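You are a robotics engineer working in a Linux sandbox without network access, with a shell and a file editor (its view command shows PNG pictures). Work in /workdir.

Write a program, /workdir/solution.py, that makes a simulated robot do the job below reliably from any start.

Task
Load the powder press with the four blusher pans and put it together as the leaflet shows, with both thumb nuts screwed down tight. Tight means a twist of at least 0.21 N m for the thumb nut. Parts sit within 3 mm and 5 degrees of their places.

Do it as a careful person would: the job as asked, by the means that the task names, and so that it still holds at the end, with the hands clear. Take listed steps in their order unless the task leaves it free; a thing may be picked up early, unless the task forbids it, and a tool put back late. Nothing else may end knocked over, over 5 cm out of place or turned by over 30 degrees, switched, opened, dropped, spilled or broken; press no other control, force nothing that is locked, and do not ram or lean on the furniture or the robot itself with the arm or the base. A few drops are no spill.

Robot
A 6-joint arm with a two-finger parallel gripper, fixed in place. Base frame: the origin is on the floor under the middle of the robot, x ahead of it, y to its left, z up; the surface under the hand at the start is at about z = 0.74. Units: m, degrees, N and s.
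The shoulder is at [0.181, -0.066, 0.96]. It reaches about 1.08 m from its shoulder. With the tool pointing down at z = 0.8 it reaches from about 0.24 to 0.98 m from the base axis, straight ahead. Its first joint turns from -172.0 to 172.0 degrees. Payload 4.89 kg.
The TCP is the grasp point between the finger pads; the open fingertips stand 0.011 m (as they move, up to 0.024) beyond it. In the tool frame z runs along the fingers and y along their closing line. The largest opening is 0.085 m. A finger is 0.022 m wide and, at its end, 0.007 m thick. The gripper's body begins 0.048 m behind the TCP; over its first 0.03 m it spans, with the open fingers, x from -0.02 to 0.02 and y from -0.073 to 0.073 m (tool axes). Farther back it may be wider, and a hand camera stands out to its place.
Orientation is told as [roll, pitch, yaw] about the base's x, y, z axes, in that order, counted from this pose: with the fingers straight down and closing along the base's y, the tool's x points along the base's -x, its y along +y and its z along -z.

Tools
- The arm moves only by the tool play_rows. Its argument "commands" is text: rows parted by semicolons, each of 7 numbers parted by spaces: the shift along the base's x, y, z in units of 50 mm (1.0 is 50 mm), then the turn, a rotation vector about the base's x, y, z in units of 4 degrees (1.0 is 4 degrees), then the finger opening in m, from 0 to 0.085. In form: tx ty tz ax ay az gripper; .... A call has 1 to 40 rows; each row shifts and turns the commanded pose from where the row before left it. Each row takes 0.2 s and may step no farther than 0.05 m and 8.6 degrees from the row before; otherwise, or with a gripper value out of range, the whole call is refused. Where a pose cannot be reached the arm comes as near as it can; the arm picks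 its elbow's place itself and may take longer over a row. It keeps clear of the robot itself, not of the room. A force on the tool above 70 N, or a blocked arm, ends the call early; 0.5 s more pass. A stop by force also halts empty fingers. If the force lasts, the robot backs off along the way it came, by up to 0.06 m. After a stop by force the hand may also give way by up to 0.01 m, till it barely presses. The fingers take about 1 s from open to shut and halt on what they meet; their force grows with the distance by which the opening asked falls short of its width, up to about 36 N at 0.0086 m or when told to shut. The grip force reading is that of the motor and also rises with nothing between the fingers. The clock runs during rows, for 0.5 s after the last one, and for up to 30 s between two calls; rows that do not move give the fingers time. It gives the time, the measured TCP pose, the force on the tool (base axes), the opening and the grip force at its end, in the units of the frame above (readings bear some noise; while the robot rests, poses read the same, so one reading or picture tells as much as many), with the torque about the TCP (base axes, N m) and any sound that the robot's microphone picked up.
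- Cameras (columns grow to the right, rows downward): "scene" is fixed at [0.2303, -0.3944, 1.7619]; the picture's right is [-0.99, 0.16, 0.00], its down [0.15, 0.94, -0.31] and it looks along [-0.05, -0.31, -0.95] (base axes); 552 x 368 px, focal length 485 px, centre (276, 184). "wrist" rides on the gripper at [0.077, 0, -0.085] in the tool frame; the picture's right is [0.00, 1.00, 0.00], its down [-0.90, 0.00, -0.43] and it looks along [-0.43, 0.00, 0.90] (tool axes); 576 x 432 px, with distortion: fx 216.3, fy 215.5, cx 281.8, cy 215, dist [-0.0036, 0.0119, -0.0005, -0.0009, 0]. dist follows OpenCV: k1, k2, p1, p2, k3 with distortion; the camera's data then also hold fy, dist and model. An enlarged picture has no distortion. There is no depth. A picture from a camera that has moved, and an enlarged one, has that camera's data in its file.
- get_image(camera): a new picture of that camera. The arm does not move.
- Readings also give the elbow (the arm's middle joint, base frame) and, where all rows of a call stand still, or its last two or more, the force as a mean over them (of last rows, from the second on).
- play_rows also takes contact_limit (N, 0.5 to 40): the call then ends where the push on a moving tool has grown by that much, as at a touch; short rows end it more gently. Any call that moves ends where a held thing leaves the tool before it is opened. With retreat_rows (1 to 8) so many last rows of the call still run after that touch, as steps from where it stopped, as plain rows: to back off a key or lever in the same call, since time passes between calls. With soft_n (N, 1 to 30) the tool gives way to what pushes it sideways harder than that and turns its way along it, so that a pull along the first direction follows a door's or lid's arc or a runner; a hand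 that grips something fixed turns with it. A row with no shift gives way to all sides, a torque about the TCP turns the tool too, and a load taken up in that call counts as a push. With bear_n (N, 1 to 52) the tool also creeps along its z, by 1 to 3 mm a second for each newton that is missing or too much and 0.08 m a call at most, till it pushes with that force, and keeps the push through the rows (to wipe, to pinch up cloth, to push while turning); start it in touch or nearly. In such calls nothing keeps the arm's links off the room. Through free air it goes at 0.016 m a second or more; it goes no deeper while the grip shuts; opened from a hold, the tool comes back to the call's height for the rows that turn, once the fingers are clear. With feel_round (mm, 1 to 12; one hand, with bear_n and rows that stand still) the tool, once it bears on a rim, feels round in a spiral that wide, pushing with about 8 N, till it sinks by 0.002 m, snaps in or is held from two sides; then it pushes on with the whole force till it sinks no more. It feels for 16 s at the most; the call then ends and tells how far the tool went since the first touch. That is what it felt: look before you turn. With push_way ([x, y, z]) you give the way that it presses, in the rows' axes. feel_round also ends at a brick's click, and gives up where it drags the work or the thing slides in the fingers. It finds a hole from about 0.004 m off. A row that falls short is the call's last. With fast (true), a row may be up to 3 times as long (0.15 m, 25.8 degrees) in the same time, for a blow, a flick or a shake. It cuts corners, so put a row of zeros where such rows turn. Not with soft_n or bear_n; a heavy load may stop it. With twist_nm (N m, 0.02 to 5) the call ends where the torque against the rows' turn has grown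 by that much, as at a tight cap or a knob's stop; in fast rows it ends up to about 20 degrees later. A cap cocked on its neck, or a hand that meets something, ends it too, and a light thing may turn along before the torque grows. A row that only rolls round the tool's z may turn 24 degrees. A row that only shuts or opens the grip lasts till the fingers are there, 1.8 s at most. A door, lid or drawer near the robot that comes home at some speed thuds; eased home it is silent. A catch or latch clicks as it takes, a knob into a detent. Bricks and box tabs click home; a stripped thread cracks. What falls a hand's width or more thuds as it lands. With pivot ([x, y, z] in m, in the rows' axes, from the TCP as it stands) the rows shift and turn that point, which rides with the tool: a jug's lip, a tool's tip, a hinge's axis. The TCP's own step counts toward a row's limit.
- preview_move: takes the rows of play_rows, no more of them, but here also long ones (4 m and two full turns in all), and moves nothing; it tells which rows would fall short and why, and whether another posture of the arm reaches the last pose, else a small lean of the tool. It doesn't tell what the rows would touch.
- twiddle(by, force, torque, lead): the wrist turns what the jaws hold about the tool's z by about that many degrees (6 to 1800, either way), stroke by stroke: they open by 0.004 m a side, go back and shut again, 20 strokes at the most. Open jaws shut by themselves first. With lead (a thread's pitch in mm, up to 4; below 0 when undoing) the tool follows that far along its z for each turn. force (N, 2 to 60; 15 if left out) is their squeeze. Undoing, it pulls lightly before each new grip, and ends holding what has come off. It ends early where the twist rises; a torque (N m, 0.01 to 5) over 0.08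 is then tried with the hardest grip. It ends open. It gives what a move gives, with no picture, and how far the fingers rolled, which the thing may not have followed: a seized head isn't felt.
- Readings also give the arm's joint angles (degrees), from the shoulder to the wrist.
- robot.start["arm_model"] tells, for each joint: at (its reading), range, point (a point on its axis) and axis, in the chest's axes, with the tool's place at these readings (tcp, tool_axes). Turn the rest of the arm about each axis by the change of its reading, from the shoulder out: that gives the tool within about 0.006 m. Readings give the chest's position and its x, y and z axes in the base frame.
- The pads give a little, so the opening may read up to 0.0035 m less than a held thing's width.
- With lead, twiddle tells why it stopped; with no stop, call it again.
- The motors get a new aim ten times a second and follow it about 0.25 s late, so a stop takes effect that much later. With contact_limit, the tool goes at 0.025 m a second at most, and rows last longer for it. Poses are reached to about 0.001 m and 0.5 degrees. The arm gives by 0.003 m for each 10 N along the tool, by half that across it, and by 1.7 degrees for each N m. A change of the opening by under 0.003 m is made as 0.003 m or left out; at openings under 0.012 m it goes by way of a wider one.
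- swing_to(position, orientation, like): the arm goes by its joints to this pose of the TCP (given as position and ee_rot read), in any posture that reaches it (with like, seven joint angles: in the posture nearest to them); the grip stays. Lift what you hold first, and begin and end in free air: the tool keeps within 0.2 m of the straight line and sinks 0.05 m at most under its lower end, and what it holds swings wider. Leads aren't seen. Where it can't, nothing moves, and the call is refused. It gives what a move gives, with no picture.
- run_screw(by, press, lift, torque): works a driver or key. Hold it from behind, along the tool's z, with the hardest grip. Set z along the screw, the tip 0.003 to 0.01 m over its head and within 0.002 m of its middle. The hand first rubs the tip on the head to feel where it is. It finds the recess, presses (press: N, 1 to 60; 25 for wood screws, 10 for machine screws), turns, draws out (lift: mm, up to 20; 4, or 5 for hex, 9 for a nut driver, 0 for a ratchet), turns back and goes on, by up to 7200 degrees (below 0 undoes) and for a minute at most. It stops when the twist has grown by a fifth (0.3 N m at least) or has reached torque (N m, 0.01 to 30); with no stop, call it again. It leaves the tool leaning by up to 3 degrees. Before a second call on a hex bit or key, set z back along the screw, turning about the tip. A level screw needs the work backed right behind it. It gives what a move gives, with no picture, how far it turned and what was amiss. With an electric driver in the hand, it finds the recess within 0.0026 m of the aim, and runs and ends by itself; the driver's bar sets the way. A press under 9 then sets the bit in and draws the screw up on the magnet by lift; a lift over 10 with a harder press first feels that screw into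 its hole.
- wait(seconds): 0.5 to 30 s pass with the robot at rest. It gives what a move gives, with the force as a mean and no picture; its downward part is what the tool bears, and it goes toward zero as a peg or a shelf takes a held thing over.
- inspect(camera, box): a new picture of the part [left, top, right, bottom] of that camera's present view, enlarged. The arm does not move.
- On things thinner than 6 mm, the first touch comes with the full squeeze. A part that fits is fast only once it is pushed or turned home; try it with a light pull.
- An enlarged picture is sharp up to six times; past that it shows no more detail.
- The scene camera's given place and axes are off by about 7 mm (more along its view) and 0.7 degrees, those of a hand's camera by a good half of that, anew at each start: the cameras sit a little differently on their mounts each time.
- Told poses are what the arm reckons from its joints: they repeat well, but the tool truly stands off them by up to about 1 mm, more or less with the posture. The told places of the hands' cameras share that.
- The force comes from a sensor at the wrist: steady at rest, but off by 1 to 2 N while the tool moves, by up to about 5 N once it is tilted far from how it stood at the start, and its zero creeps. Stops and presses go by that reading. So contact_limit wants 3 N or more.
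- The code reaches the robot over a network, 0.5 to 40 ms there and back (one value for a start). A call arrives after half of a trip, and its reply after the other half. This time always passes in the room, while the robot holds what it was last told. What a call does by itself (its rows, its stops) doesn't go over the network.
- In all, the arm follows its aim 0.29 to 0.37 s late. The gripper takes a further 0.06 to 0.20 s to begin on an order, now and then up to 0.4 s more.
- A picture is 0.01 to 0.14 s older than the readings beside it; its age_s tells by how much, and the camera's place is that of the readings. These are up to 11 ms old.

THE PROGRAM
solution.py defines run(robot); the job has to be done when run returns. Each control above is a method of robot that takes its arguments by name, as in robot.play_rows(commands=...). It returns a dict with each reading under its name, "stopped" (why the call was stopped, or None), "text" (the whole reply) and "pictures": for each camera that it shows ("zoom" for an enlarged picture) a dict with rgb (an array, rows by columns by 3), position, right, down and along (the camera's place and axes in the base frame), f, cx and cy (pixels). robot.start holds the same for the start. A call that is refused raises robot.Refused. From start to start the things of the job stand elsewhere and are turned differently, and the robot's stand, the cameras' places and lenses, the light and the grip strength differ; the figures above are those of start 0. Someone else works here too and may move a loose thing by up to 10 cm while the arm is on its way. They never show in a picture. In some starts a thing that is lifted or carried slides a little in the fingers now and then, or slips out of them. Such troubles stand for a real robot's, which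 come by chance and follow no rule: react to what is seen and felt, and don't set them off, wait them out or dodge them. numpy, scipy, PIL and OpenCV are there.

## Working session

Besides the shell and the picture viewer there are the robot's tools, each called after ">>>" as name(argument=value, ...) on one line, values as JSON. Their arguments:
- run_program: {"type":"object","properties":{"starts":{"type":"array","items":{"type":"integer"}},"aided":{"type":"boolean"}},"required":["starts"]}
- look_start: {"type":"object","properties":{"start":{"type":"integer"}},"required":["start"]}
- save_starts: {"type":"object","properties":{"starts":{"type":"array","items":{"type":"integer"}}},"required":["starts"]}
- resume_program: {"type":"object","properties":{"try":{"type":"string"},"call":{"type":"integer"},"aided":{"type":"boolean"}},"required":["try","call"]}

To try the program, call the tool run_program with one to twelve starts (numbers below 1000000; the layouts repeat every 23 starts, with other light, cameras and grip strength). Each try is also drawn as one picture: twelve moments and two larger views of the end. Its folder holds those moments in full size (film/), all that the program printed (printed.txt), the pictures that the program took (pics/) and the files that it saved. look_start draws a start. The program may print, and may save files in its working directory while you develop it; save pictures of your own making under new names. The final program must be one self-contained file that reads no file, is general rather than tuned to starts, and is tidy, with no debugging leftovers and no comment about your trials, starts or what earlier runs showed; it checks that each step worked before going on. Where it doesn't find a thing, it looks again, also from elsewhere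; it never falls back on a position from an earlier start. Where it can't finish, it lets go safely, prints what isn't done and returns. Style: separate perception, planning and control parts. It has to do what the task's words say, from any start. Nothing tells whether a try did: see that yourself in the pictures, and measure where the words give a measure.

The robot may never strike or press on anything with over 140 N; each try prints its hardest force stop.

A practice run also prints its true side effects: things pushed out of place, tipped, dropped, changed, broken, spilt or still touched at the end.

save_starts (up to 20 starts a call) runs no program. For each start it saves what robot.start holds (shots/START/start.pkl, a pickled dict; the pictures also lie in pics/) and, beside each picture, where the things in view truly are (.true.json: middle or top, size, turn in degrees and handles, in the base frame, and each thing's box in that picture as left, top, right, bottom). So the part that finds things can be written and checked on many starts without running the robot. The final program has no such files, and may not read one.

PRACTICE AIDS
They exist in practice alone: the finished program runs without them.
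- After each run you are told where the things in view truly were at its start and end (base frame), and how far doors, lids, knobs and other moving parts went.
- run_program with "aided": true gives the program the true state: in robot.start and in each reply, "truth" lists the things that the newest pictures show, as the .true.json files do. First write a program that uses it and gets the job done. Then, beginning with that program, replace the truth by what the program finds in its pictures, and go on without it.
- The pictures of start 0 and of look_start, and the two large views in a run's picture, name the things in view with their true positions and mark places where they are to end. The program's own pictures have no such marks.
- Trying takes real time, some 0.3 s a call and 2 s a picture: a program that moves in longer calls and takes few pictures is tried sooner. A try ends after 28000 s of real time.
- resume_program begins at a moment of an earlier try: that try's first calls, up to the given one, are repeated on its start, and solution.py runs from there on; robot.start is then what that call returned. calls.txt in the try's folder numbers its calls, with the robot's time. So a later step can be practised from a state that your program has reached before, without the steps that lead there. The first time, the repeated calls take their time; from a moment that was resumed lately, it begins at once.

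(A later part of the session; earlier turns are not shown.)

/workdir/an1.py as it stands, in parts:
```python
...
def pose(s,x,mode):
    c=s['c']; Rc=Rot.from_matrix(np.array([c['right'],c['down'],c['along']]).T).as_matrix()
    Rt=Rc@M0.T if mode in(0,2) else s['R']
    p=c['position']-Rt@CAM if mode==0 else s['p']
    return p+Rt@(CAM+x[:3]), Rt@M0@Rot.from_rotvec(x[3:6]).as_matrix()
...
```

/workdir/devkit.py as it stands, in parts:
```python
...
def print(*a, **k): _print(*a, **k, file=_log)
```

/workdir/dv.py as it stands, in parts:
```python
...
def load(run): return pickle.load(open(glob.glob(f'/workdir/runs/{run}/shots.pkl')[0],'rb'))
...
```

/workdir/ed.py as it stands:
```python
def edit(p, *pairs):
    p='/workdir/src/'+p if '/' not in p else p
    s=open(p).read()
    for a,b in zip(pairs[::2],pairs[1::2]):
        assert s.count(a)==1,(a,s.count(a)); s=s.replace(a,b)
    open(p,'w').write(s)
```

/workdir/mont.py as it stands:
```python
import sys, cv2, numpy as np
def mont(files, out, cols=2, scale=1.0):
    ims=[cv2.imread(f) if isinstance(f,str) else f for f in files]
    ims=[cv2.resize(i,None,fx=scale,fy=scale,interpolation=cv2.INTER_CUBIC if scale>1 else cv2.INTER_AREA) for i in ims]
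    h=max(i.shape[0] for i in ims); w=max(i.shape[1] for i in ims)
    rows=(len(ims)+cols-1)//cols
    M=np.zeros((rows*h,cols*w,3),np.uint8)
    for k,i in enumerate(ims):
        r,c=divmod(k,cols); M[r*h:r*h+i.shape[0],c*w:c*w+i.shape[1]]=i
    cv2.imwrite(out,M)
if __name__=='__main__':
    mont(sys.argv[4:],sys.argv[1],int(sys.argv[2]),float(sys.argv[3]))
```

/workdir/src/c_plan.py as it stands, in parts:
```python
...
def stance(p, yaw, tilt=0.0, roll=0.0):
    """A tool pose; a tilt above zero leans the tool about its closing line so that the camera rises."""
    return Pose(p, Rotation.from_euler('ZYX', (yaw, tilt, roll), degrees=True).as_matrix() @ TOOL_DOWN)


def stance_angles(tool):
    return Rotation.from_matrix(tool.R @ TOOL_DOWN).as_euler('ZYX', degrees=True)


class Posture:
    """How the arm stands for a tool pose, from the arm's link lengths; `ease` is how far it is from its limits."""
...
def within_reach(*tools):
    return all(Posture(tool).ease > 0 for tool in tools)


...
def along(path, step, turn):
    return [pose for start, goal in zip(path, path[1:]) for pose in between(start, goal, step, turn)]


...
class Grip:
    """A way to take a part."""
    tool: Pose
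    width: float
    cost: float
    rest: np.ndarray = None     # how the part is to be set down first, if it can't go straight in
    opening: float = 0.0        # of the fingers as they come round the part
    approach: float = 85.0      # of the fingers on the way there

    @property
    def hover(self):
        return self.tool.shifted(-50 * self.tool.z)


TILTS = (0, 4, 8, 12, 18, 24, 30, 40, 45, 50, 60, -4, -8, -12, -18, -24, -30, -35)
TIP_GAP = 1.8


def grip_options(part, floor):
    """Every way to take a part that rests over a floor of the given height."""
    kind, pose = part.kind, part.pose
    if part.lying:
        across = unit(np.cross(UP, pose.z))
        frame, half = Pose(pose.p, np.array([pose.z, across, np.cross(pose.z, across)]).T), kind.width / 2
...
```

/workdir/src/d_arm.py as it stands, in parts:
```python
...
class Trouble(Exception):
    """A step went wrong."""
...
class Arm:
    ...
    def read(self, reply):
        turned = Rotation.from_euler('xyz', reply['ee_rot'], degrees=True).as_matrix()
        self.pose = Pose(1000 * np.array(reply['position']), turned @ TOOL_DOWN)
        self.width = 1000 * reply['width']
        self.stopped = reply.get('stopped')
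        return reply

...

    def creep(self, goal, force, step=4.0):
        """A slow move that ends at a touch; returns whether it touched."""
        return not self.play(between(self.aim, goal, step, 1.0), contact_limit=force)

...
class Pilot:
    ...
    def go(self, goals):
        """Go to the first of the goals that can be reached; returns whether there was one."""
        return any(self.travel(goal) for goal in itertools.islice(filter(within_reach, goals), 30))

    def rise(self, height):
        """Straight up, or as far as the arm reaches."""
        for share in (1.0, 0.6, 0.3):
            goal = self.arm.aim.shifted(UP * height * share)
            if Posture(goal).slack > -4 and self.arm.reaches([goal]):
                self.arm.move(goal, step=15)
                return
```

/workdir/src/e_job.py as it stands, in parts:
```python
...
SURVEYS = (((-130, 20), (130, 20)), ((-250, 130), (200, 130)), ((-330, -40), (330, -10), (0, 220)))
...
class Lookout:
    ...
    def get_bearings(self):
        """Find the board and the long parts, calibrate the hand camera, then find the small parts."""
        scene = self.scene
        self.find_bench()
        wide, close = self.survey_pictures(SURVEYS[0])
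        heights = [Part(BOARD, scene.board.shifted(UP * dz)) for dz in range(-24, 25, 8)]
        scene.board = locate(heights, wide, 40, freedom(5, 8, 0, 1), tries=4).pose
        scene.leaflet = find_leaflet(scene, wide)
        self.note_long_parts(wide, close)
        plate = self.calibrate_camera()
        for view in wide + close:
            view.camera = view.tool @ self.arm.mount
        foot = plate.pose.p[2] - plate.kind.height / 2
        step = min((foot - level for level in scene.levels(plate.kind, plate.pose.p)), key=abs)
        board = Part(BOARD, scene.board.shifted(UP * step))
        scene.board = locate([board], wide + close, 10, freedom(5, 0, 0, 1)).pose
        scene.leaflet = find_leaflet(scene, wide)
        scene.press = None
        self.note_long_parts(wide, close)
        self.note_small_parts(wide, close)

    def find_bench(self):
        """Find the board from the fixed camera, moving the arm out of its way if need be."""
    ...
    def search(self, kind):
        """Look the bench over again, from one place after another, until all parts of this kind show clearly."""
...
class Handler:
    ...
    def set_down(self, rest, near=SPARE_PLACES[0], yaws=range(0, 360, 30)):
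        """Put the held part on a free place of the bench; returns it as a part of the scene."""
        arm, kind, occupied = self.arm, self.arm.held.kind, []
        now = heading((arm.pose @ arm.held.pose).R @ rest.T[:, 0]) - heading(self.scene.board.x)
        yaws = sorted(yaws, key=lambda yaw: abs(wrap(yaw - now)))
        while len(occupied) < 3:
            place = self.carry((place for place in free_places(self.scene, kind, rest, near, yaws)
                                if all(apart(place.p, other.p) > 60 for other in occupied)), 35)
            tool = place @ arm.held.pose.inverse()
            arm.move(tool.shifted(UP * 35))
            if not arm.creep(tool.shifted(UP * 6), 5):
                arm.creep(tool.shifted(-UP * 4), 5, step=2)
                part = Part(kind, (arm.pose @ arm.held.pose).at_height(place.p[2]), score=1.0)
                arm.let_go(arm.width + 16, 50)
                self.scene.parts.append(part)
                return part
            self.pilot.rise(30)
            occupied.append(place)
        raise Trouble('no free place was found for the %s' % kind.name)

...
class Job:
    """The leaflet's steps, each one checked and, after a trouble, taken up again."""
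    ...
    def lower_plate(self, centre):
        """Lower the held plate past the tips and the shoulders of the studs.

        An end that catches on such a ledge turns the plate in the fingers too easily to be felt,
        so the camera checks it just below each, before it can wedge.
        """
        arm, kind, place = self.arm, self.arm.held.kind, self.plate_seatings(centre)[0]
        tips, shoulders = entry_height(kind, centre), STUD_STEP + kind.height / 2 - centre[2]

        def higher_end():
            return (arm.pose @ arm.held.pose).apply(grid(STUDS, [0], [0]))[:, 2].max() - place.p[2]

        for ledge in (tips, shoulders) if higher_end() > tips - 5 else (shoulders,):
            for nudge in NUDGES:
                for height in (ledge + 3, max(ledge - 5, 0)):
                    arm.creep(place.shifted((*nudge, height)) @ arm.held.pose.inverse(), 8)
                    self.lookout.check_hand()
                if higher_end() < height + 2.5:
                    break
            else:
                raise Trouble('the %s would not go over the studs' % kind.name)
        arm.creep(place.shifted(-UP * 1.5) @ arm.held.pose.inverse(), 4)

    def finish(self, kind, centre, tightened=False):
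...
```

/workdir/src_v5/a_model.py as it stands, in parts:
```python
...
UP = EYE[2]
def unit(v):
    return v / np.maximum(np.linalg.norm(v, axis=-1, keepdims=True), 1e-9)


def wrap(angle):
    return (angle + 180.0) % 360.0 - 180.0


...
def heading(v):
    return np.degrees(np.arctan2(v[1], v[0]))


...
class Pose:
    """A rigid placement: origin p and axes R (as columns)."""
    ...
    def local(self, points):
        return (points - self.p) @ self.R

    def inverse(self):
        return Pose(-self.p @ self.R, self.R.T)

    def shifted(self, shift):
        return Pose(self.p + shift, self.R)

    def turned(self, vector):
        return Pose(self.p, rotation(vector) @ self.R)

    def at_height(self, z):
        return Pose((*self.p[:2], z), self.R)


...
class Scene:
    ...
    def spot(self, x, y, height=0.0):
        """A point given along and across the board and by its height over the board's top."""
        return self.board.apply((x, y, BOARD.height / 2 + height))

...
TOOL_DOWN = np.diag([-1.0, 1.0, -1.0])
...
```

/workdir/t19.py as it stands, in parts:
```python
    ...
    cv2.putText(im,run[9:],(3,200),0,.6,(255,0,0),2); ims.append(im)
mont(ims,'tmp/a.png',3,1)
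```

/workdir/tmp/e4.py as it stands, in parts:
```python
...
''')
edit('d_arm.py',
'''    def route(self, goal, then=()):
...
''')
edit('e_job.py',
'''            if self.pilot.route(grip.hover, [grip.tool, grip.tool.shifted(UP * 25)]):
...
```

```bash
cd /workdir; cat > t21.py <<'EOF'
from dv import *
import os
for s in sorted(map(int,os.listdir('shots'))):
    st=pickle.load(open(f'shots/{s}/start.pkl','rb'))
    p=Pose(1000*np.array(st['position']),Rotation.from_euler('xyz',st['ee_rot'],degrees=True).as_matrix()@TOOL_DOWN); q=Posture(p)
    ja=[v for k,v in st.items() if 'joint' in k and 'angles' in k]
    print(s,s%23,p.p,st['ee_rot'],ja,'swing %.1f headroom %.1f slack %.0f ease %.1f'%(q.swing,q.headroom,q.slack,q.ease))
print(st.keys())
EOF
python3 t21.py
```

```text
0 0 [-195.6 -750.8 1068. ] [0.0, 0.0, 0.0] [[-118.5, 43.4, 0.0, 40.6, 84.0, 90.0, -118.5]] swing -118.5 headroom -1.6 slack 45 ease -1.6
1 1 [ 392.  -433.8 1066.6] [-0.1, 0.0, 0.1] [[-66.8, 6.0, 0.0, 94.9, 100.9, 90.0, -66.9]] swing -66.7 headroom 25.0 slack 258 ease 25.0
2 2 [ 269.3 -346.1 1011.2] [0.0, 0.0, 0.1] [[-78.2, -12.4, 0.0, 120.5, 108.1, 90.0, -78.3]] swing -78.1 headroom 6.7 slack 404 ease 6.7
3 3 [ -57.8  433.5 1090.6] [0.0, -0.1, 0.0] [[87.9, -8.1, 0.0, 105.2, 97.0, 90.1, 87.8]] swing 88.0 headroom -2.9 slack 314 ease -2.9
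4 4 [ 521.9 -327.5 1062. ] [0.0, 0.0, 0.0] [[-49.0, 8.9, 0.0, 92.3, 101.2, 90.0, -49.0]] swing -49.0 headroom 27.9 slack 244 ease 27.9
5 5 [ 514.  -348.5 1014.7] [0.0, 0.0, 0.0] [[-51.0, 11.3, 0.0, 96.5, 107.9, 90.0, -51.1]] swing -51.0 headroom 30.3 slack 266 ease 30.3
6 6 [ 364.3 -370.6  991.9] [0.0, 0.1, 0.1] [[-66.8, -0.2, 0.0, 112.9, 112.7, 90.1, -66.9]] swing -66.7 headroom 18.9 slack 358 ease 18.9
7 7 [ 374.1 -283.6  996.9] [0.0, 0.0, 0.0] [[-60.6, -8.7, 0.0, 119.8, 111.1, 90.0, -60.6]] swing -60.4 headroom 10.3 slack 400 ease 10.3
8 8 [ 432.8 -362.5 1044.5] [0.0, 0.1, 0.0] [[-59.1, 3.1, 0.0, 101.4, 104.4, 90.1, -59.1]] swing -59.0 headroom 22.2 slack 292 ease 22.2
9 9 [ 370.4 -285.9 1038.3] [-0.1, 0.0, 0.0] [[-61.1, -10.8, 0.0, 115.1, 104.4, 90.1, -61.2]] swing -61.0 headroom 8.2 slack 372 ease 8.2
10 10 [ 261.2 -494.  1081.2] [0.0, 0.0, 0.0] [[-82.4, 3.9, 0.0, 95.0, 98.9, 90.0, -82.4]] swing -82.3 headroom 23.0 slack 258 ease 23.0
11 11 [ 339.6 -366.6 1039.7] [-0.2, 0.0, 0.2] [[-69.5, -5.1, 0.0, 110.1, 105.2, 90.1, -69.7]] swing -69.4 headroom 13.9 slack 343 ease 13.9
143 5 [-199.6 -524.4 1181.2] [-0.1, 0.1, 0.0] [[-129.5, 50.3, 0.0, 10.3, 240.8, -90.0, 50.4]] swing -129.5 headroom -41.2 slack 152 ease -41.2
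161 0 [-214.6 -745.6 1093.2] [0.0, 0.0, 0.0] [[-119.9, 44.5, 0.0, 34.9, 79.4, 90.0, -119.9]] swing -119.9 headroom -1.7 slack 31 ease -1.7
162 1 [ 160.  -434.4 1034.7] [0.1, -0.1, 0.0] [[-94.6, -7.1, 0.0, 112.6, 105.4, 89.9, -94.5]] swing -94.5 headroom 12.0 slack 357 ease 12.0
163 2 [-182.4 -530.1 1180.1] [0.0, 0.0, 0.0] [[-127.9, 49.0, 0.0, 13.1, 242.1, -90.0, 52.2]] swing -127.8 headroom -41.3 slack 154 ease -41.3
164 3 [ 290.3  360.8 1023.6] [0.0, 0.0, 0.1] [[39.2, -9.3, 0.0, 116.2, 106.9, 90.0, 39.1]] swing 39.3 headroom 7.5 slack 378 ease 7.5
165 4 [ 400.8 -421.9 1093. ] [0.0, -0.1, 0.0] [[-65.4, 4.9, 0.0, 92.2, 97.2, 90.0, -65.4]] swing -65.3 headroom 23.9 slack 244 ease 23.9
166 5 [ 296.3 -565.5 1029.1] [0.0, 0.0, 0.0] [[-79.9, 16.2, 0.0, 88.2, 104.3, 90.0, -79.9]] swing -79.9 headroom 35.2 slack 224 ease 35.2
167 6 [ 245.2 -457.9  998.8] [0.0, 0.0, 0.0] [[-83.7, 1.5, 0.0, 110.1, 111.6, 90.0, -83.7]] swing -83.6 headroom 20.5 slack 342 ease 20.5
168 7 [-124.8 -765.4  997.8] [0.0, 0.0, 0.0] [[-113.4, 42.2, 0.0, 52.9, 95.1, 90.0, -113.4]] swing -113.3 headroom 3.7 slack 79 ease 3.7
169 8 [ -95.5 -770.  1061.8] [-0.1, 0.0, 0.0] [[-111.2, 41.7, 0.0, 44.5, 86.2, 90.0, -111.2]] swing -111.2 headroom 6.7 slack 55 ease 6.7
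170 9 [ 313.  -319.2 1092.1] [0.0, 0.1, 0.1] [[-70.7, -14.4, 0.0, 109.9, 95.5, 90.1, -70.9]] swing -70.6 headroom 4.7 slack 341 ease 4.7
171 10 [-194.8 -751.2 1029.2] [-0.1, 0.0, 0.0] [[-118.5, 42.9, 0.0, 47.1, 90.1, 90.0, -118.5]] swing -118.4 headroom -2.1 slack 62 ease -2.1
172 11 [ 374.9 -317.9 1075.8] [0.0, 0.0, 0.0] [[-62.7, -8.1, 0.0, 107.4, 99.2, 90.0, -62.7]] swing -62.6 headroom 10.9 slack 326 ease 10.9
184 0 [ 530.  -333.9 1055.7] [0.1, 0.0, 0.0] [[-48.9, 10.5, 0.0, 91.3, 101.6, 89.9, -48.9]] swing -48.8 headroom 29.5 slack 239 ease 29.5
185 1 [ 420.2 -125.8 1058.9] [0.0, 0.1, 0.0] [[-39.7, -17.7, 0.0, 117.1, 99.3, 90.1, -39.8]] swing -39.7 headroom 1.4 slack 383 ease 1.4
186 2 [-165.3 -758.  1041.8] [0.0, 0.0, 0.0] [[-116.3, 42.6, 0.0, 45.9, 88.4, 90.0, -116.3]] swing -116.3 headroom -0.6 slack 58 ease -0.6
187 3 [ -67.8  571.5 1001.2] [0.0, 0.0, 0.0] [[89.4, 13.6, 0.0, 95.8, 109.4, 90.0, 89.4]] swing 89.4 headroom 18.5 slack 262 ease 18.5
188 4 [ -36.5 -559.4 1058. ] [0.0, 0.1, 0.0] [[-113.4, 9.2, 0.0, 92.5, 101.7, 90.0, -113.4]] swing -113.3 headroom -29.3 slack 246 ease -29.3
189 5 [ 398.1 -478.8 1057.1] [0.0, 0.0, -0.1] [[-68.0, 11.7, 0.0, 89.6, 101.4, 90.0, -67.9]] swing -67.9 headroom 30.7 slack 231 ease 30.7
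190 6 [  29.4 -642.6 1050. ] [0.0, 0.0, -0.1] [[-104.7, 19.7, 0.0, 80.3, 100.0, 90.0, -104.7]] swing -104.7 headroom 38.7 slack 186 ease 38.7
dict_keys(['stopped', 'text', 't', 'position', 'ee_rot', 'contact_force', 'torque', 'width', 'grip_force', 'joint angles', 'elbow', 'chest position', 'chest axes', 'pictures', 'arm_model'])
```

View /workdir/runs/026_start143/film.png

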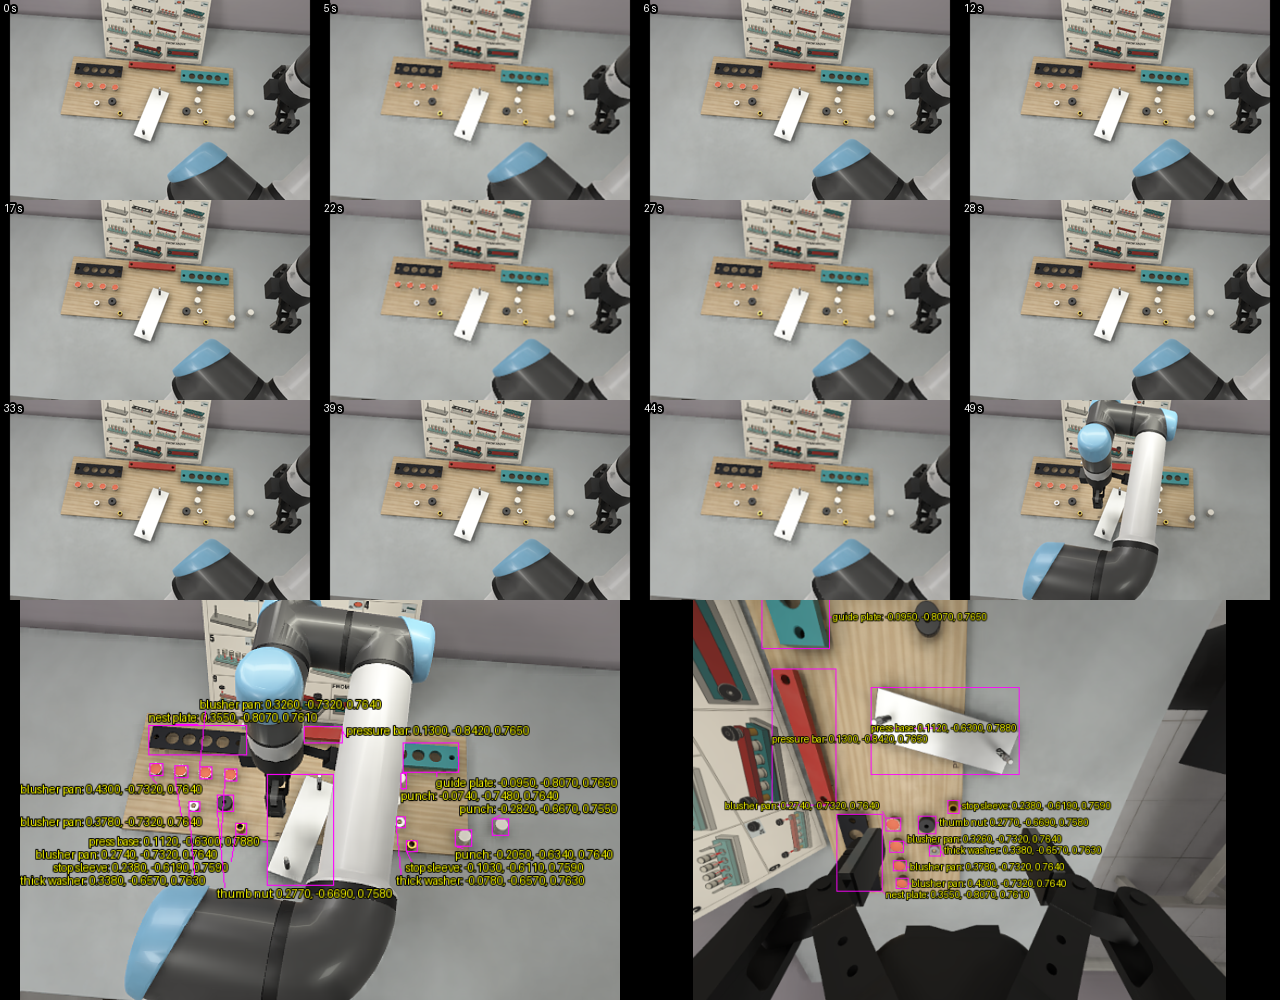

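>>> save_starts(starts=[191,192,193,194,195,207,208,209,210,211,212,213,214,215,216,217,218,230,231,232])

```text
shots/191: start.pkl, pics/000_scene.true.json, pics/000_wrist.true.json
shots/192: start.pkl, pics/000_scene.true.json, pics/000_wrist.true.json
shots/193: start.pkl, pics/000_scene.true.json, pics/000_wrist.true.json
shots/194: start.pkl, pics/000_scene.true.json, pics/000_wrist.true.json
shots/195: start.pkl, pics/000_scene.true.json, pics/000_wrist.true.json
shots/207: start.pkl, pics/000_scene.true.json, pics/000_wrist.true.json
shots/208: start.pkl, pics/000_scene.true.json, pics/000_wrist.true.json
shots/209: start.pkl, pics/000_scene.true.json, pics/000_wrist.true.json
shots/210: start.pkl, pics/000_scene.true.json, pics/000_wrist.true.json
shots/211: start.pkl, pics/000_scene.true.json, pics/000_wrist.true.json
shots/212: start.pkl, pics/000_scene.true.json, pics/000_wrist.true.json
shots/213: start.pkl, pics/000_scene.true.json, pics/000_wrist.true.json
shots/214: start.pkl, pics/000_scene.true.json, pics/000_wrist.true.json
shots/215: start.pkl, pics/000_scene.true.json, pics/000_wrist.true.json
shots/216: start.pkl, pics/000_scene.true.json, pics/000_wrist.true.json
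shots/217: start.pkl, pics/000_scene.true.json, pics/000_wrist.true.json
shots/218: start.pkl, pics/000_scene.true.json, pics/000_wrist.true.json
shots/230: start.pkl, pics/000_scene.true.json, pics/000_wrist.true.json
shots/231: start.pkl, pics/000_scene.true.json, pics/000_wrist.true.json
shots/232: start.pkl, pics/000_scene.true.json, pics/000_wrist.true.json
```

>>> save_starts(starts=[233,234,235,236,237,238,239,240,241,253,254,255,256,257,258,259,260,261,262,263])

```text
shots/233: start.pkl, pics/000_scene.true.json, pics/000_wrist.true.json
shots/234: start.pkl, pics/000_scene.true.json, pics/000_wrist.true.json
shots/235: start.pkl, pics/000_scene.true.json, pics/000_wrist.true.json
shots/236: start.pkl, pics/000_scene.true.json, pics/000_wrist.true.json
shots/237: start.pkl, pics/000_scene.true.json, pics/000_wrist.true.json
shots/238: start.pkl, pics/000_scene.true.json, pics/000_wrist.true.json
shots/239: start.pkl, pics/000_scene.true.json, pics/000_wrist.true.json
shots/240: start.pkl, pics/000_scene.true.json, pics/000_wrist.true.json
shots/241: start.pkl, pics/000_scene.true.json, pics/000_wrist.true.json
shots/253: start.pkl, pics/000_scene.true.json, pics/000_wrist.true.json
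shots/254: start.pkl, pics/000_scene.true.json, pics/000_wrist.true.json
shots/255: start.pkl, pics/000_scene.true.json, pics/000_wrist.true.json
shots/256: start.pkl, pics/000_scene.true.json, pics/000_wrist.true.json
shots/257: start.pkl, pics/000_scene.true.json, pics/000_wrist.true.json
shots/258: start.pkl, pics/000_scene.true.json, pics/000_wrist.true.json
shots/259: start.pkl, pics/000_scene.true.json, pics/000_wrist.true.json
shots/260: start.pkl, pics/000_scene.true.json, pics/000_wrist.true.json
shots/261: start.pkl, pics/000_scene.true.json, pics/000_wrist.true.json
shots/262: start.pkl, pics/000_scene.true.json, pics/000_wrist.true.json
shots/263: start.pkl, pics/000_scene.true.json, pics/000_wrist.true.json
```

```bash
cd /workdir; python3 t21.py | awk '$1>190' | sed 's/\[0.0, 0.0, 0.0\]//' | cut -c1-150; python3 - <<'EOF'
import pickle
for s in (0,143,188):
    st=pickle.load(open(f'/workdir/shots/{s}/start.pkl','rb')); print(s,[j['range'] for j in st['arm_model']['joints']] if 'joints' in st['arm_model'] else st['arm_model'])
EOF
```

```text
191 7 [-107.8 -768.6 1020.4]  [[-112.1, 41.8, 0.0, 50.3, 92.1, 90.0, -112.2]] swing -112.1 headroom 5.4 slack 71 ease 5.4
192 8 [ 103.2 -499.5 1032.9] [0.1, 0.0, 0.1] [[-100.5, 1.0, 0.0, 105.3, 106.2, 90.0, -100.6]] swing -100.5 headroom 20.0 slack 314 ease 20.0
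193 9 [ 401.8 -474.2 1095.3]  [[-67.5, 10.7, 0.0, 85.1, 95.9, 90.0, -67.4]] swing -67.4 headroom 29.8 slack 209 ease 29.8
194 10 [ 205.8 -588.9 1074.8] [-0.1, -0.1, 0.0] [[-88.9, 14.1, 0.0, 84.1, 98.2, 89.9, -88.9]] swing -88.8 headroom 33.1 slack 204 ease 33.1
195 11 [ 105.2 -428.2 1019.6] [-0.1, -0.1, 0.1] [[-102.2, -8.8, 0.0, 116.4, 107.6, 89.9, -102.3]] swing -102.1 headroom 10.3 slack 379 ease 10.3
207 0 [-122.2 -766.1 1062.5]  [[-113.2, 42.2, 0.0, 43.5, 85.6, 90.0, -113.2]] swing -113.1 headroom 4.0 slack 52 ease 4.0
208 1 [ 436.6 -392.3  997.9]  [[-60.4, 8.3, 0.0, 102.8, 111.0, 90.0, -60.5]] swing -60.4 headroom 27.3 slack 300 ease 27.3
209 2 [  58.1 -438.8 1020.3] [0.0, 0.0, -0.1] [[-108.0, -7.5, 0.0, 115.2, 107.6, 90.0, -107.9]] swing -107.9 headroom -29.5 slack 372 ease -29.5
210 3 [ 473.3  343.4 1045.2] [0.0, 0.0, -0.1] [[25.3, 5.4, 0.0, 98.7, 104.2, 90.0, 25.4]] swing 25.4 headroom 24.5 slack 278 ease 24.5
211 4 [  -3.7 -474.4 1004.7] [0.1, 0.0, 0.1] [[-113.9, -0.9, 0.0, 111.6, 110.6, 90.1, -113.9]] swing -113.8 headroom -40.2 slack 351 ease -40.2
212 5 [  30.3 -474.  1050.9]  [[-110.0, -3.5, 0.0, 106.9, 103.5, 90.0, -109.9]] swing -109.9 headroom -35.8 slack 324 ease -35.8
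213 6 [ 299.1 -345.9 1050. ]  [[-73.9, -11.4, 0.0, 113.9, 102.4, 90.0, -73.9]] swing -73.8 headroom 7.6 slack 364 ease 7.6
214 7 [ 451.  -153.7 1075.5] [-0.1, 0.0, 0.0] [[-40.0, -12.2, 0.0, 110.7, 98.5, 90.1, -40.0]] swing -39.9 headroom 6.9 slack 346 ease 6.9
215 8 [ 316.7 -385.  1016.6]  [[-73.1, -3.8, 0.0, 112.5, 108.7, 90.0, -73.1]] swing -73.0 headroom 15.2 slack 356 ease 15.2
216 9 [  73.6 -573.8 1069.5] [0.0, 0.0, -0.1] [[-102.1, 9.8, 0.0, 90.1, 99.9, 90.0, -102.1]] swing -102.1 headroom 28.8 slack 233 ease 28.8
217 10 [ 539.3 -307.8 1075.3] [0.0, -0.1, -0.1] [[-46.4, 8.9, 0.0, 90.3, 99.3, 89.9, -46.3]] swing -46.3 headroom 28.0 slack 234 ease 28.0
218 11 [ 248.1 -463.9 1034.3] [0.0, -0.1, 0.0] [[-83.5, 0.8, 0.0, 105.4, 106.1, 89.9, -83.5]] swing -83.4 headroom 19.8 slack 315 ease 19.8
230 0 [ 381.2 -497.9 1019.1]  [[-70.3, 13.8, 0.0, 92.7, 106.5, 90.0, -70.2]] swing -70.2 headroom 32.8 slack 247 ease 32.8
231 1 [ -75.6 -772.1  994.1]  [[-109.8, 41.6, 0.0, 54.4, 96.1, 90.0, -109.8]] swing -109.8 headroom 10.0 slack 84 ease 10.0
232 2 [ 493.4 -277.3 1008.1]  [[-47.7, 3.8, 0.0, 106.2, 110.0, 90.0, -47.7]] swing -47.6 headroom 22.9 slack 319 ease 22.9
233 3 [-148.9  586.2 1068.8] [0.1, 0.1, -0.2] [[97.2, 16.3, 0.0, 82.1, 98.5, 90.0, 97.3]] swing 97.2 headroom 19.3 slack 194 ease 19.3
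234 4 [ 254.8 -364.4 1093.5]  [[-80.8, -13.5, 0.0, 109.0, 95.5, 90.0, -80.7]] swing -80.7 headroom 5.5 slack 336 ease 5.5
235 5 [ 209.3 -485.7 1072.1] [0.0, 0.0, 0.1] [[-88.2, 0.6, 0.0, 99.8, 100.4, 90.0, -88.3]] swing -88.1 headroom 19.7 slack 284 ease 19.7
236 6 [ 114.8 -545.6 1082.8] [0.1, 0.0, 0.0] [[-98.4, 6.0, 0.0, 92.5, 98.4, 90.0, -98.4]] swing -98.3 headroom 25.0 slack 245 ease 25.0
237 7 [ 382.9 -330.  1091.6] [-0.1, 0.0, 0.0] [[-62.5, -6.4, 0.0, 103.6, 97.2, 90.0, -62.4]] swing -62.4 headroom 12.6 slack 305 ease 12.6
238 8 [   5.7 -554.3 1027.2]  [[-109.5, 8.8, 0.0, 97.6, 106.4, 90.0, -109.5]] swing -109.4 headroom -21.2 slack 273 ease -21.2
239 9 [ 172.4 -410.6 1093.9] [-0.1, 0.0, 0.0] [[-93.0, -11.7, 0.0, 107.7, 96.0, 90.0, -93.0]] swing -92.9 headroom 7.3 slack 328 ease 7.3
240 10 [ 529.6 -248.1 1083.1]  [[-42.5, 3.5, 0.0, 95.1, 98.7, 90.0, -42.5]] swing -42.4 headroom 22.6 slack 259 ease 22.6
241 11 [-197.1 -750.3 1058. ]  [[-118.6, 43.2, 0.0, 42.4, 85.6, 90.0, -118.7]] swing -118.6 headroom -1.9 slack 49 ease -1.9
253 0 [ 216.2 -446.  1100.4] [-0.1, 0.0, 0.0] [[-87.2, -5.0, 0.0, 101.0, 96.1, 90.0, -87.1]] swing -87.1 headroom 14.0 slack 291 ease 14.0
254 1 [ -39.6 -553.1 1014. ]  [[-114.0, 10.0, 0.0, 98.3, 108.2, 90.0, -114.0]] swing -113.9 headroom -29.6 slack 276 ease -29.6
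255 2 [  90.1 -513.1 1053.9]  [[-101.8, 1.9, 0.0, 101.2, 103.1, 90.0, -101.7]] swing -101.7 headroom 21.0 slack 291 ease 21.0
256 3 [-220.3  572.6  996.4]  [[104.0, 20.6, 0.0, 87.1, 107.7, 90.0, 103.9]] swing 104.0 headroom 22.0 slack 218 ease 22.0
257 4 [ 289.1 -465.5 1079. ]  [[-78.8, 1.9, 0.0, 97.4, 99.3, 90.0, -78.8]] swing -78.7 headroom 21.0 slack 271 ease 21.0
258 5 [ 419.9 -431.  1082.2] [-0.1, -0.1, 0.0] [[-64.0, 7.7, 0.0, 90.6, 98.4, 90.0, -64.0]] swing -63.9 headroom 26.7 slack 236 ease 26.7
259 6 [ 384.4 -437.2 1007.2] [0.0, 0.0, 0.1] [[-67.6, 7.9, 0.0, 101.7, 109.6, 90.1, -67.8]] swing -67.6 headroom 26.9 slack 295 ease 26.9
260 7 [-147.5 -761.9 1037.6]  [[-115.0, 42.3, 0.0, 46.9, 89.3, 90.0, -115.0]] swing -115.0 headroom 1.1 slack 61 ease 1.1
261 8 [  78.3 -593.9 1026.6] [0.1, -0.1, -0.2] [[-101.3, 13.8, 0.0, 91.6, 105.3, 89.9, -101.1]] swing -101.2 headroom 32.8 slack 241 ease 32.8
262 9 [ 135.8 -449.4 1012.3] [-0.1, 0.0, 0.0] [[-97.6, -4.7, 0.0, 114.0, 109.3, 90.0, -97.6]] swing -97.4 headroom 14.3 slack 365 ease 14.3
263 10 [  50.6 -560.7 1046.7] [-0.1, 0.0, -0.1] [[-104.8, 8.5, 0.0, 95.0, 103.6, 90.0, -104.7]] swing -104.7 headroom 27.6 slack 258 ease 27.6
dict_keys(['stopped', 'text', 't', 'position', 'ee_rot', 'contact_force', 'torque', 'width', 'grip_force', 'joint angles', 'elbow', 'chest position', 
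0 {'at': [-118.53, 43.36, 0.0, 40.63, 84.01, 89.99, -118.54], 'range': [[-170.0, 170.0], [-95.0, 112.0], [0.0, 0.0], [2.0, 164.0], [-66.0, 273.0], [-170.0, 170.0], [-175.0, 175.0]], 'point': [[0.06, 0.0, 0.0], [0.1812, -0.0659, 0.0], [0.1812, -0.0659, 0.0], [-0.0732, -0.2597, 0.309], [-0.2594, -0.6022, 0.35], [-0.1478, -0.6629, 0.35], [-0.1956, -0.7508, 0.2501]], 'axis': [[0.0, 0.0, 1.0], [0.8786, -0.4776, 0.0], [0.0, 0.0, 0.0], [0.8786, -0.4776, 0.0], [-0.8786, 0.4776, 0.0], [0.4776, 0.8786, -0.0003], [-0.0001, -0.0003, -1.0]], 'slides': [False, False, False, False, False, False, False], 'tcp': [-0.1956, -0.7508, 0.108], 'tool_axes': [[-1.0, -0.0003, 0.0001], [-0.0003, 1.0, -0.0003], [-0.0001, -0.0003, -1.0]]}
143 {'at': [-129.54, 50.33, 0.0, 10.33, 240.84, -90.04, 50.44], 'range': [[-170.0, 170.0], [-95.0, 112.0], [0.0, 0.0], [2.0, 164.0], [-66.0, 273.0], [-170.0, 170.0], [-175.0, 175.0]], 'point': [[0.06, 0.0, 0.0], [0.1664, -0.0878, 0.0], [0.1664, -0.0878, 0.0], [-0.1428, -0.2567, 0.2713], [-0.3603, -0.5203, 0.4634], [-0.2624, -0.6011, 0.4634], [-0.199, -0.5242, 0.3631]], 'axis': [[0.0, 0.0, 1.0], [0.7712, -0.6366, 0.0], [0.0, 0.0, 0.0], [0.7712, -0.6366, 0.0], [-0.7712, 0.6366, 0.0], [-0.6366, -0.7712, 0.0032], [-0.0026, -0.002, -1.0]], 'slides': [False, False, False, False, False, False, False], 'tcp': [-0.1994, -0.5245, 0.2211], 'tool_axes': [[-1.0, -0.0004, 0.0026], [-0.0004, 1.0, -0.002], [-0.0026, -0.002, -1.0]]}
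188 {'at': [-113.43, 9.17, 0.0, 92.54, 101.74, 90.05, -113.39], 'range': [[-170.0, 170.0], [-95.0, 112.0], [0.0, 0.0], [2.0, 164.0], [-66.0, 273.0], [-170.0, 170.0], [-175.0, 175.0]], 'point': [[0.06, 0.0, 0.0], [0.1866, -0.0549, 0.0], [0.1866, -0.0549, 0.0], [0.0395, -0.0649, 0.4196], [-0.1132, -0.4171, 0.34], [0.0034, -0.4676, 0.34], [-0.0365, -0.5594, 0.24]], 'axis': [[0.0, 0.0, 1.0], [0.9175, -0.3977, 0.0], [0.0, 0.0, 0.0], [0.9175, -0.3977, 0.0], [-0.9175, 0.3977, 0.0], [0.3977, 0.9175, -0.0005], [-0.0009, -0.0001, -1.0]], 'slides': [False, False, False, False, False, False, False], 'tcp': [-0.0366, -0.5594, 0.098], 'tool_axes': [[-1.0, 0.0007, 0.0009], [0.0007, 1.0, -0.0001], [-0.0009, -0.0001, -1.0]]}
```

```bash
cd /workdir; cat > t22.py <<'EOF'
from dv import *
import os
rows=[]
for s in sorted(map(int,os.listdir('shots'))):
    st=pickle.load(open(f'shots/{s}/start.pkl','rb')); c=st['pictures']['scene']
    p=Pose(1000*np.array(st['position']),TOOL_DOWN); q=Posture(p)
    rows.append((s%23==3,q.swing,s,np.array(c['position']),np.array(c['along']),c['rgb'].shape[:2],st['joint angles'][1],q.headroom))
for r in sorted(rows,key=lambda r:r[:2]):
    if r[0] or r[1]<-104: print(r[2],'swing %.0f lean %.0f head %.0f'%(r[1],r[6],r[7]),r[3],r[4],r[5])
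ims=[]
for s in (0,188,209,211,143,163,187,256):
    st=pickle.load(open(f'shots/{s}/start.pkl','rb')); im=cv2.resize(st['pictures']['scene']['rgb'][...,::-1],(420,280)).copy(); cv2.putText(im,str(s),(5,20),0,.7,(0,0,255),2); ims.append(im)
cv2.imwrite('tmp/a.png',np.vstack([np.hstack(ims[:4]),np.hstack(ims[4:])]))
EOF
python3 t22.py
```

```text
143 swing -130 lean 50 head -41 [ 0.06 -0.28  1.79] [ 0.03 -0.38 -0.93] (368, 552)
163 swing -128 lean 49 head -41 [ 0.2  -0.44  1.84] [ 0.12 -0.28 -0.95] (368, 552)
161 swing -120 lean 44 head -2 [ 0.76 -0.32  1.5 ] [-0.6  -0.47 -0.65] (368, 552)
241 swing -119 lean 43 head -2 [ 0.14 -0.39  1.79] [ 0.03 -0.27 -0.96] (368, 552)
0 swing -118 lean 43 head -2 [ 0.23 -0.39  1.76] [-0.05 -0.31 -0.95] (368, 552)
171 swing -118 lean 43 head -2 [ 0.86 -0.22  1.85] [-0.5  -0.38 -0.78] (368, 552)
186 swing -116 lean 43 head -1 [ 0.06 -0.44  1.77] [ 0.24 -0.24 -0.94] (368, 552)
260 swing -115 lean 42 head 1 [ 0.21 -0.41  1.8 ] [ 0.01 -0.24 -0.97] (368, 552)
254 swing -114 lean 10 head -30 [ 0.2  -0.47  1.77] [ 0.21 -0.16 -0.96] (368, 552)
211 swing -114 lean -1 head -40 [ 0.03 -0.41  1.78] [ 0.22 -0.21 -0.95] (368, 552)
188 swing -113 lean 9 head -29 [ 0.46 -0.25  2.08] [-0.17 -0.27 -0.95] (368, 552)
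168 swing -113 lean 42 head 4 [ 0.04 -0.37  1.75] [ 0.31 -0.31 -0.9 ] (368, 552)
207 swing -113 lean 42 head 4 [ 0.1  -0.4   1.74] [ 0.15 -0.3  -0.94] (368, 552)
191 swing -112 lean 42 head 5 [ 0.2  -0.47  1.79] [ 0.04 -0.22 -0.98] (368, 552)
169 swing -111 lean 42 head 7 [ 0.19 -0.51  1.79] [ 0.03 -0.19 -0.98] (368, 552)
212 swing -110 lean -4 head -36 [ 0.27 -0.46  1.78] [-0.11 -0.21 -0.97] (368, 552)
231 swing -110 lean 42 head 10 [ 0.19 -0.45  1.78] [ 0.16 -0.25 -0.95] (368, 552)
238 swing -109 lean 9 head -21 [ 0.28 -0.38  1.75] [-0.02 -0.31 -0.95] (368, 552)
209 swing -108 lean -8 head -29 [ 0.14 -0.35  1.73] [ 0.18 -0.36 -0.92] (368, 552)
263 swing -105 lean 8 head 28 [ 0.33 -0.48  1.75] [-0.03 -0.17 -0.98] (368, 552)
190 swing -105 lean 20 head 39 [ 0.27 -0.49  1.74] [-0.02 -0.24 -0.97] (368, 552)
210 swing 25 lean 5 head 24 [0.17 0.38 1.79] [ 0.15  0.26 -0.95] (368, 552)
164 swing 39 lean -9 head 8 [-0.28  0.68  1.52] [ 0.67 -0.04 -0.74] (368, 552)
3 swing 88 lean -8 head -3 [0.08 0.5  1.81] [ 0.24  0.12 -0.96] (368, 552)
187 swing 89 lean 14 head 18 [0.11 0.42 1.8 ] [ 0.25  0.19 -0.95] (368, 552)
233 swing 97 lean 16 head 19 [0.03 0.42 1.83] [ 0.31  0.19 -0.93] (368, 552)
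256 swing 104 lean 21 head 22 [0.21 0.26 1.88] [ 0.12  0.31 -0.94] (368, 552)
```

View /workdir/tmp/a.png

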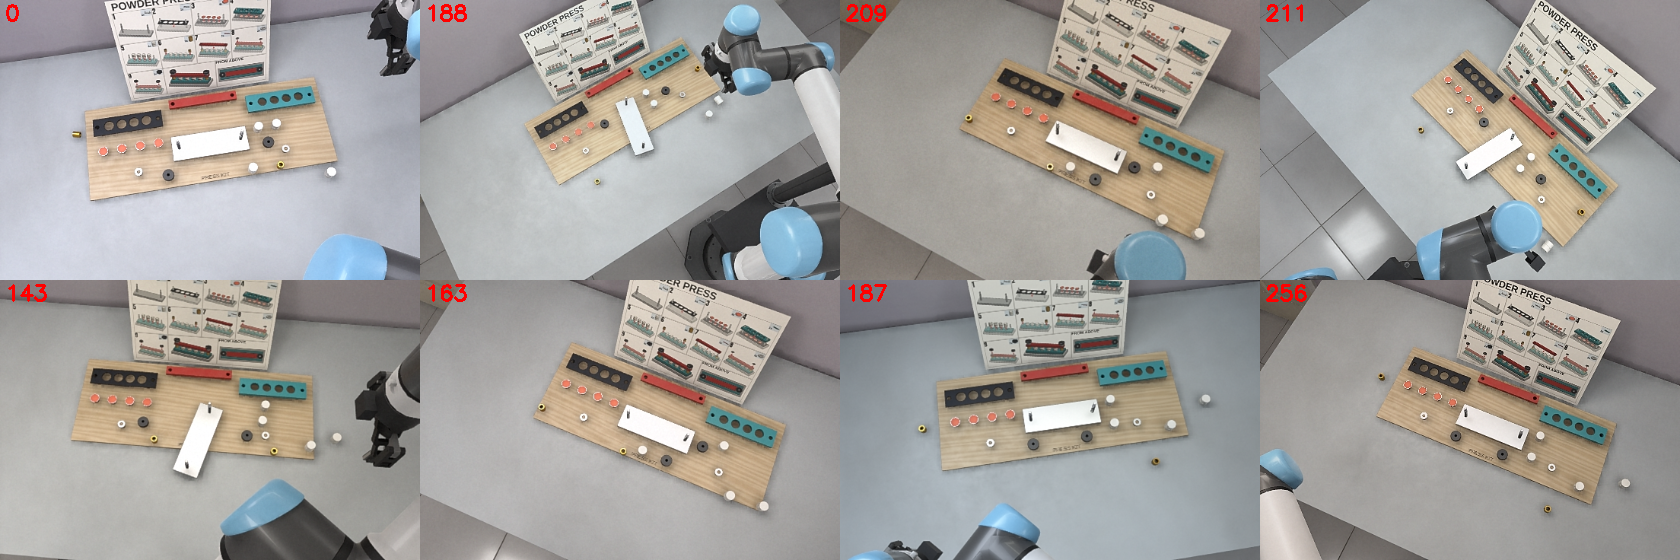

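```bash
cd /workdir; cat > tmp/e6.py <<'EOF'
from ed import edit
edit('d_arm.py',
'''        self.width = 1000 * reply['width']
''','''        self.width, self.joints = 1000 * reply['width'], reply['joint angles']
''',
'''    def creep(self, goal, force, step=4.0):
''','''    @property
    def flipped(self):
        """Whether the shoulder or the wrist stands the other way round than the plans reckon with."""
        return abs(wrap(self.joints[0] - Posture(self.pose).swing)) > 10 or self.joints[5] < 0

    def swing(self, goal):
        """Go by the joints to a pose in free air, into the posture that the plans reckon with."""
        posture = Posture(goal)
        self.read(self.robot.swing_to(position=(goal.p / 1000).tolist(), orientation=stance_angles(goal)[::-1].tolist(),
                                      like=[float(posture.swing), 20, 0, 80, 100, 90, float(posture.twist)]))
        self.aim = self.pose

    def creep(self, goal, force, step=4.0):
''',
'''    def rise(self, height):
''','''    def unflip(self):
        """Swing a flipped arm round, high over the bench and away from the leaflet."""
        for height, y, turn in itertools.product((340, 280), (120, 40), (-90, 0, 180)):
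            goal = stance(self.scene.spot(0, y, height), heading(self.scene.board.x) + turn)
            if self.arm.flipped and within_reach(goal):
                with contextlib.suppress(self.arm.robot.Refused):
                    self.arm.swing(goal)
        if self.arm.flipped:
            raise Trouble('the arm could not be swung into its working posture')

    def rise(self, height):
''')
edit('e_job.py',
'''        self.find_bench()
        wide''','''        self.find_bench()
        self.pilot.unflip()
        wide''',
'''        arm.creep(place.shifted(-UP * 1.5) @ arm.held.pose.inverse(), 4)
''','''        tool = place @ arm.held.pose.inverse()
        arm.creep(tool.shifted(UP * min(height, 6)), 8)
        arm.creep(tool.shifted(-UP * 1.5), 4, step=1.2)
''')
EOF
PYTHONPATH=. python3 tmp/e6.py; awk 'length>120' src/*.py
cat > drv5.py <<'EOF'


import re
def run(robot):
    job = Job(robot); arm = job.arm
    print('start', arm.joints, arm.flipped)
    job.lookout.find_bench()
    job.pilot.unflip()
    print('after', arm.joints, arm.flipped, arm.stopped, arm.pose.p.round())
    for x, y in SURVEYS[0]:
        ok = job.pilot.go(stance(job.scene.spot(x * share, y, height), heading(job.scene.board.x) - 90) for share in (1, 0.7, 0.4, 0) for height in (330, 260))
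        print(ok, job.scene.board.local(arm.pose.p).round(), arm.joints[0], round(Posture(arm.pose).twist), arm.joints[6])
    axis = Pose(Posture.SHOULDER); sign = np.sign(arm.joints[0])
    mid = axis.turned(UP * (60 * sign - Posture(arm.aim).swing)) @ axis.inverse() @ arm.aim
    mid = stance(mid.p, 60 * sign)
    for z, r in ((1050, 380), (1050, 460), (1050, 560), (1050, 660), (1050, 740), (800, 400), (800, 520), (800, 640), (800, 760)):
        a = stance(Posture.SHOULDER + r * unit((mid.p - Posture.SHOULDER) * (1, 1, 0)), 60 * sign).at_height(z)
        lead = along([arm.aim, mid, a], 200, 40); out = []
        for way in (sign,):
            arc = [axis.turned(UP * way * d) @ axis.inverse() @ a for d in range(3, 3 * (40 - len(lead)), 3)]
            t = robot.preview_move(commands=';'.join(arm.rows(lead + arc)))['text']
            m = re.search(r'\(row (\d+): ([^;]*)', t)
            if m:
                q = Posture((lead + arc)[int(m.group(1)) - 1]); lean = q.headroom + np.interp(q.swing, *Posture.MAST)
                print('  z', z, 'r', r, 'stop at swing %.0f lean %.0f model headroom %.0f' % (q.swing, lean, q.headroom), m.group(2)[:40], 'LEAD' if int(m.group(1)) <= len(lead) else '')
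            else: print('  z', z, 'r', r, 'free to', round(Posture(arc[-1]).swing))
EOF
./build.sh drv5.py
```

```text
(no output)
```

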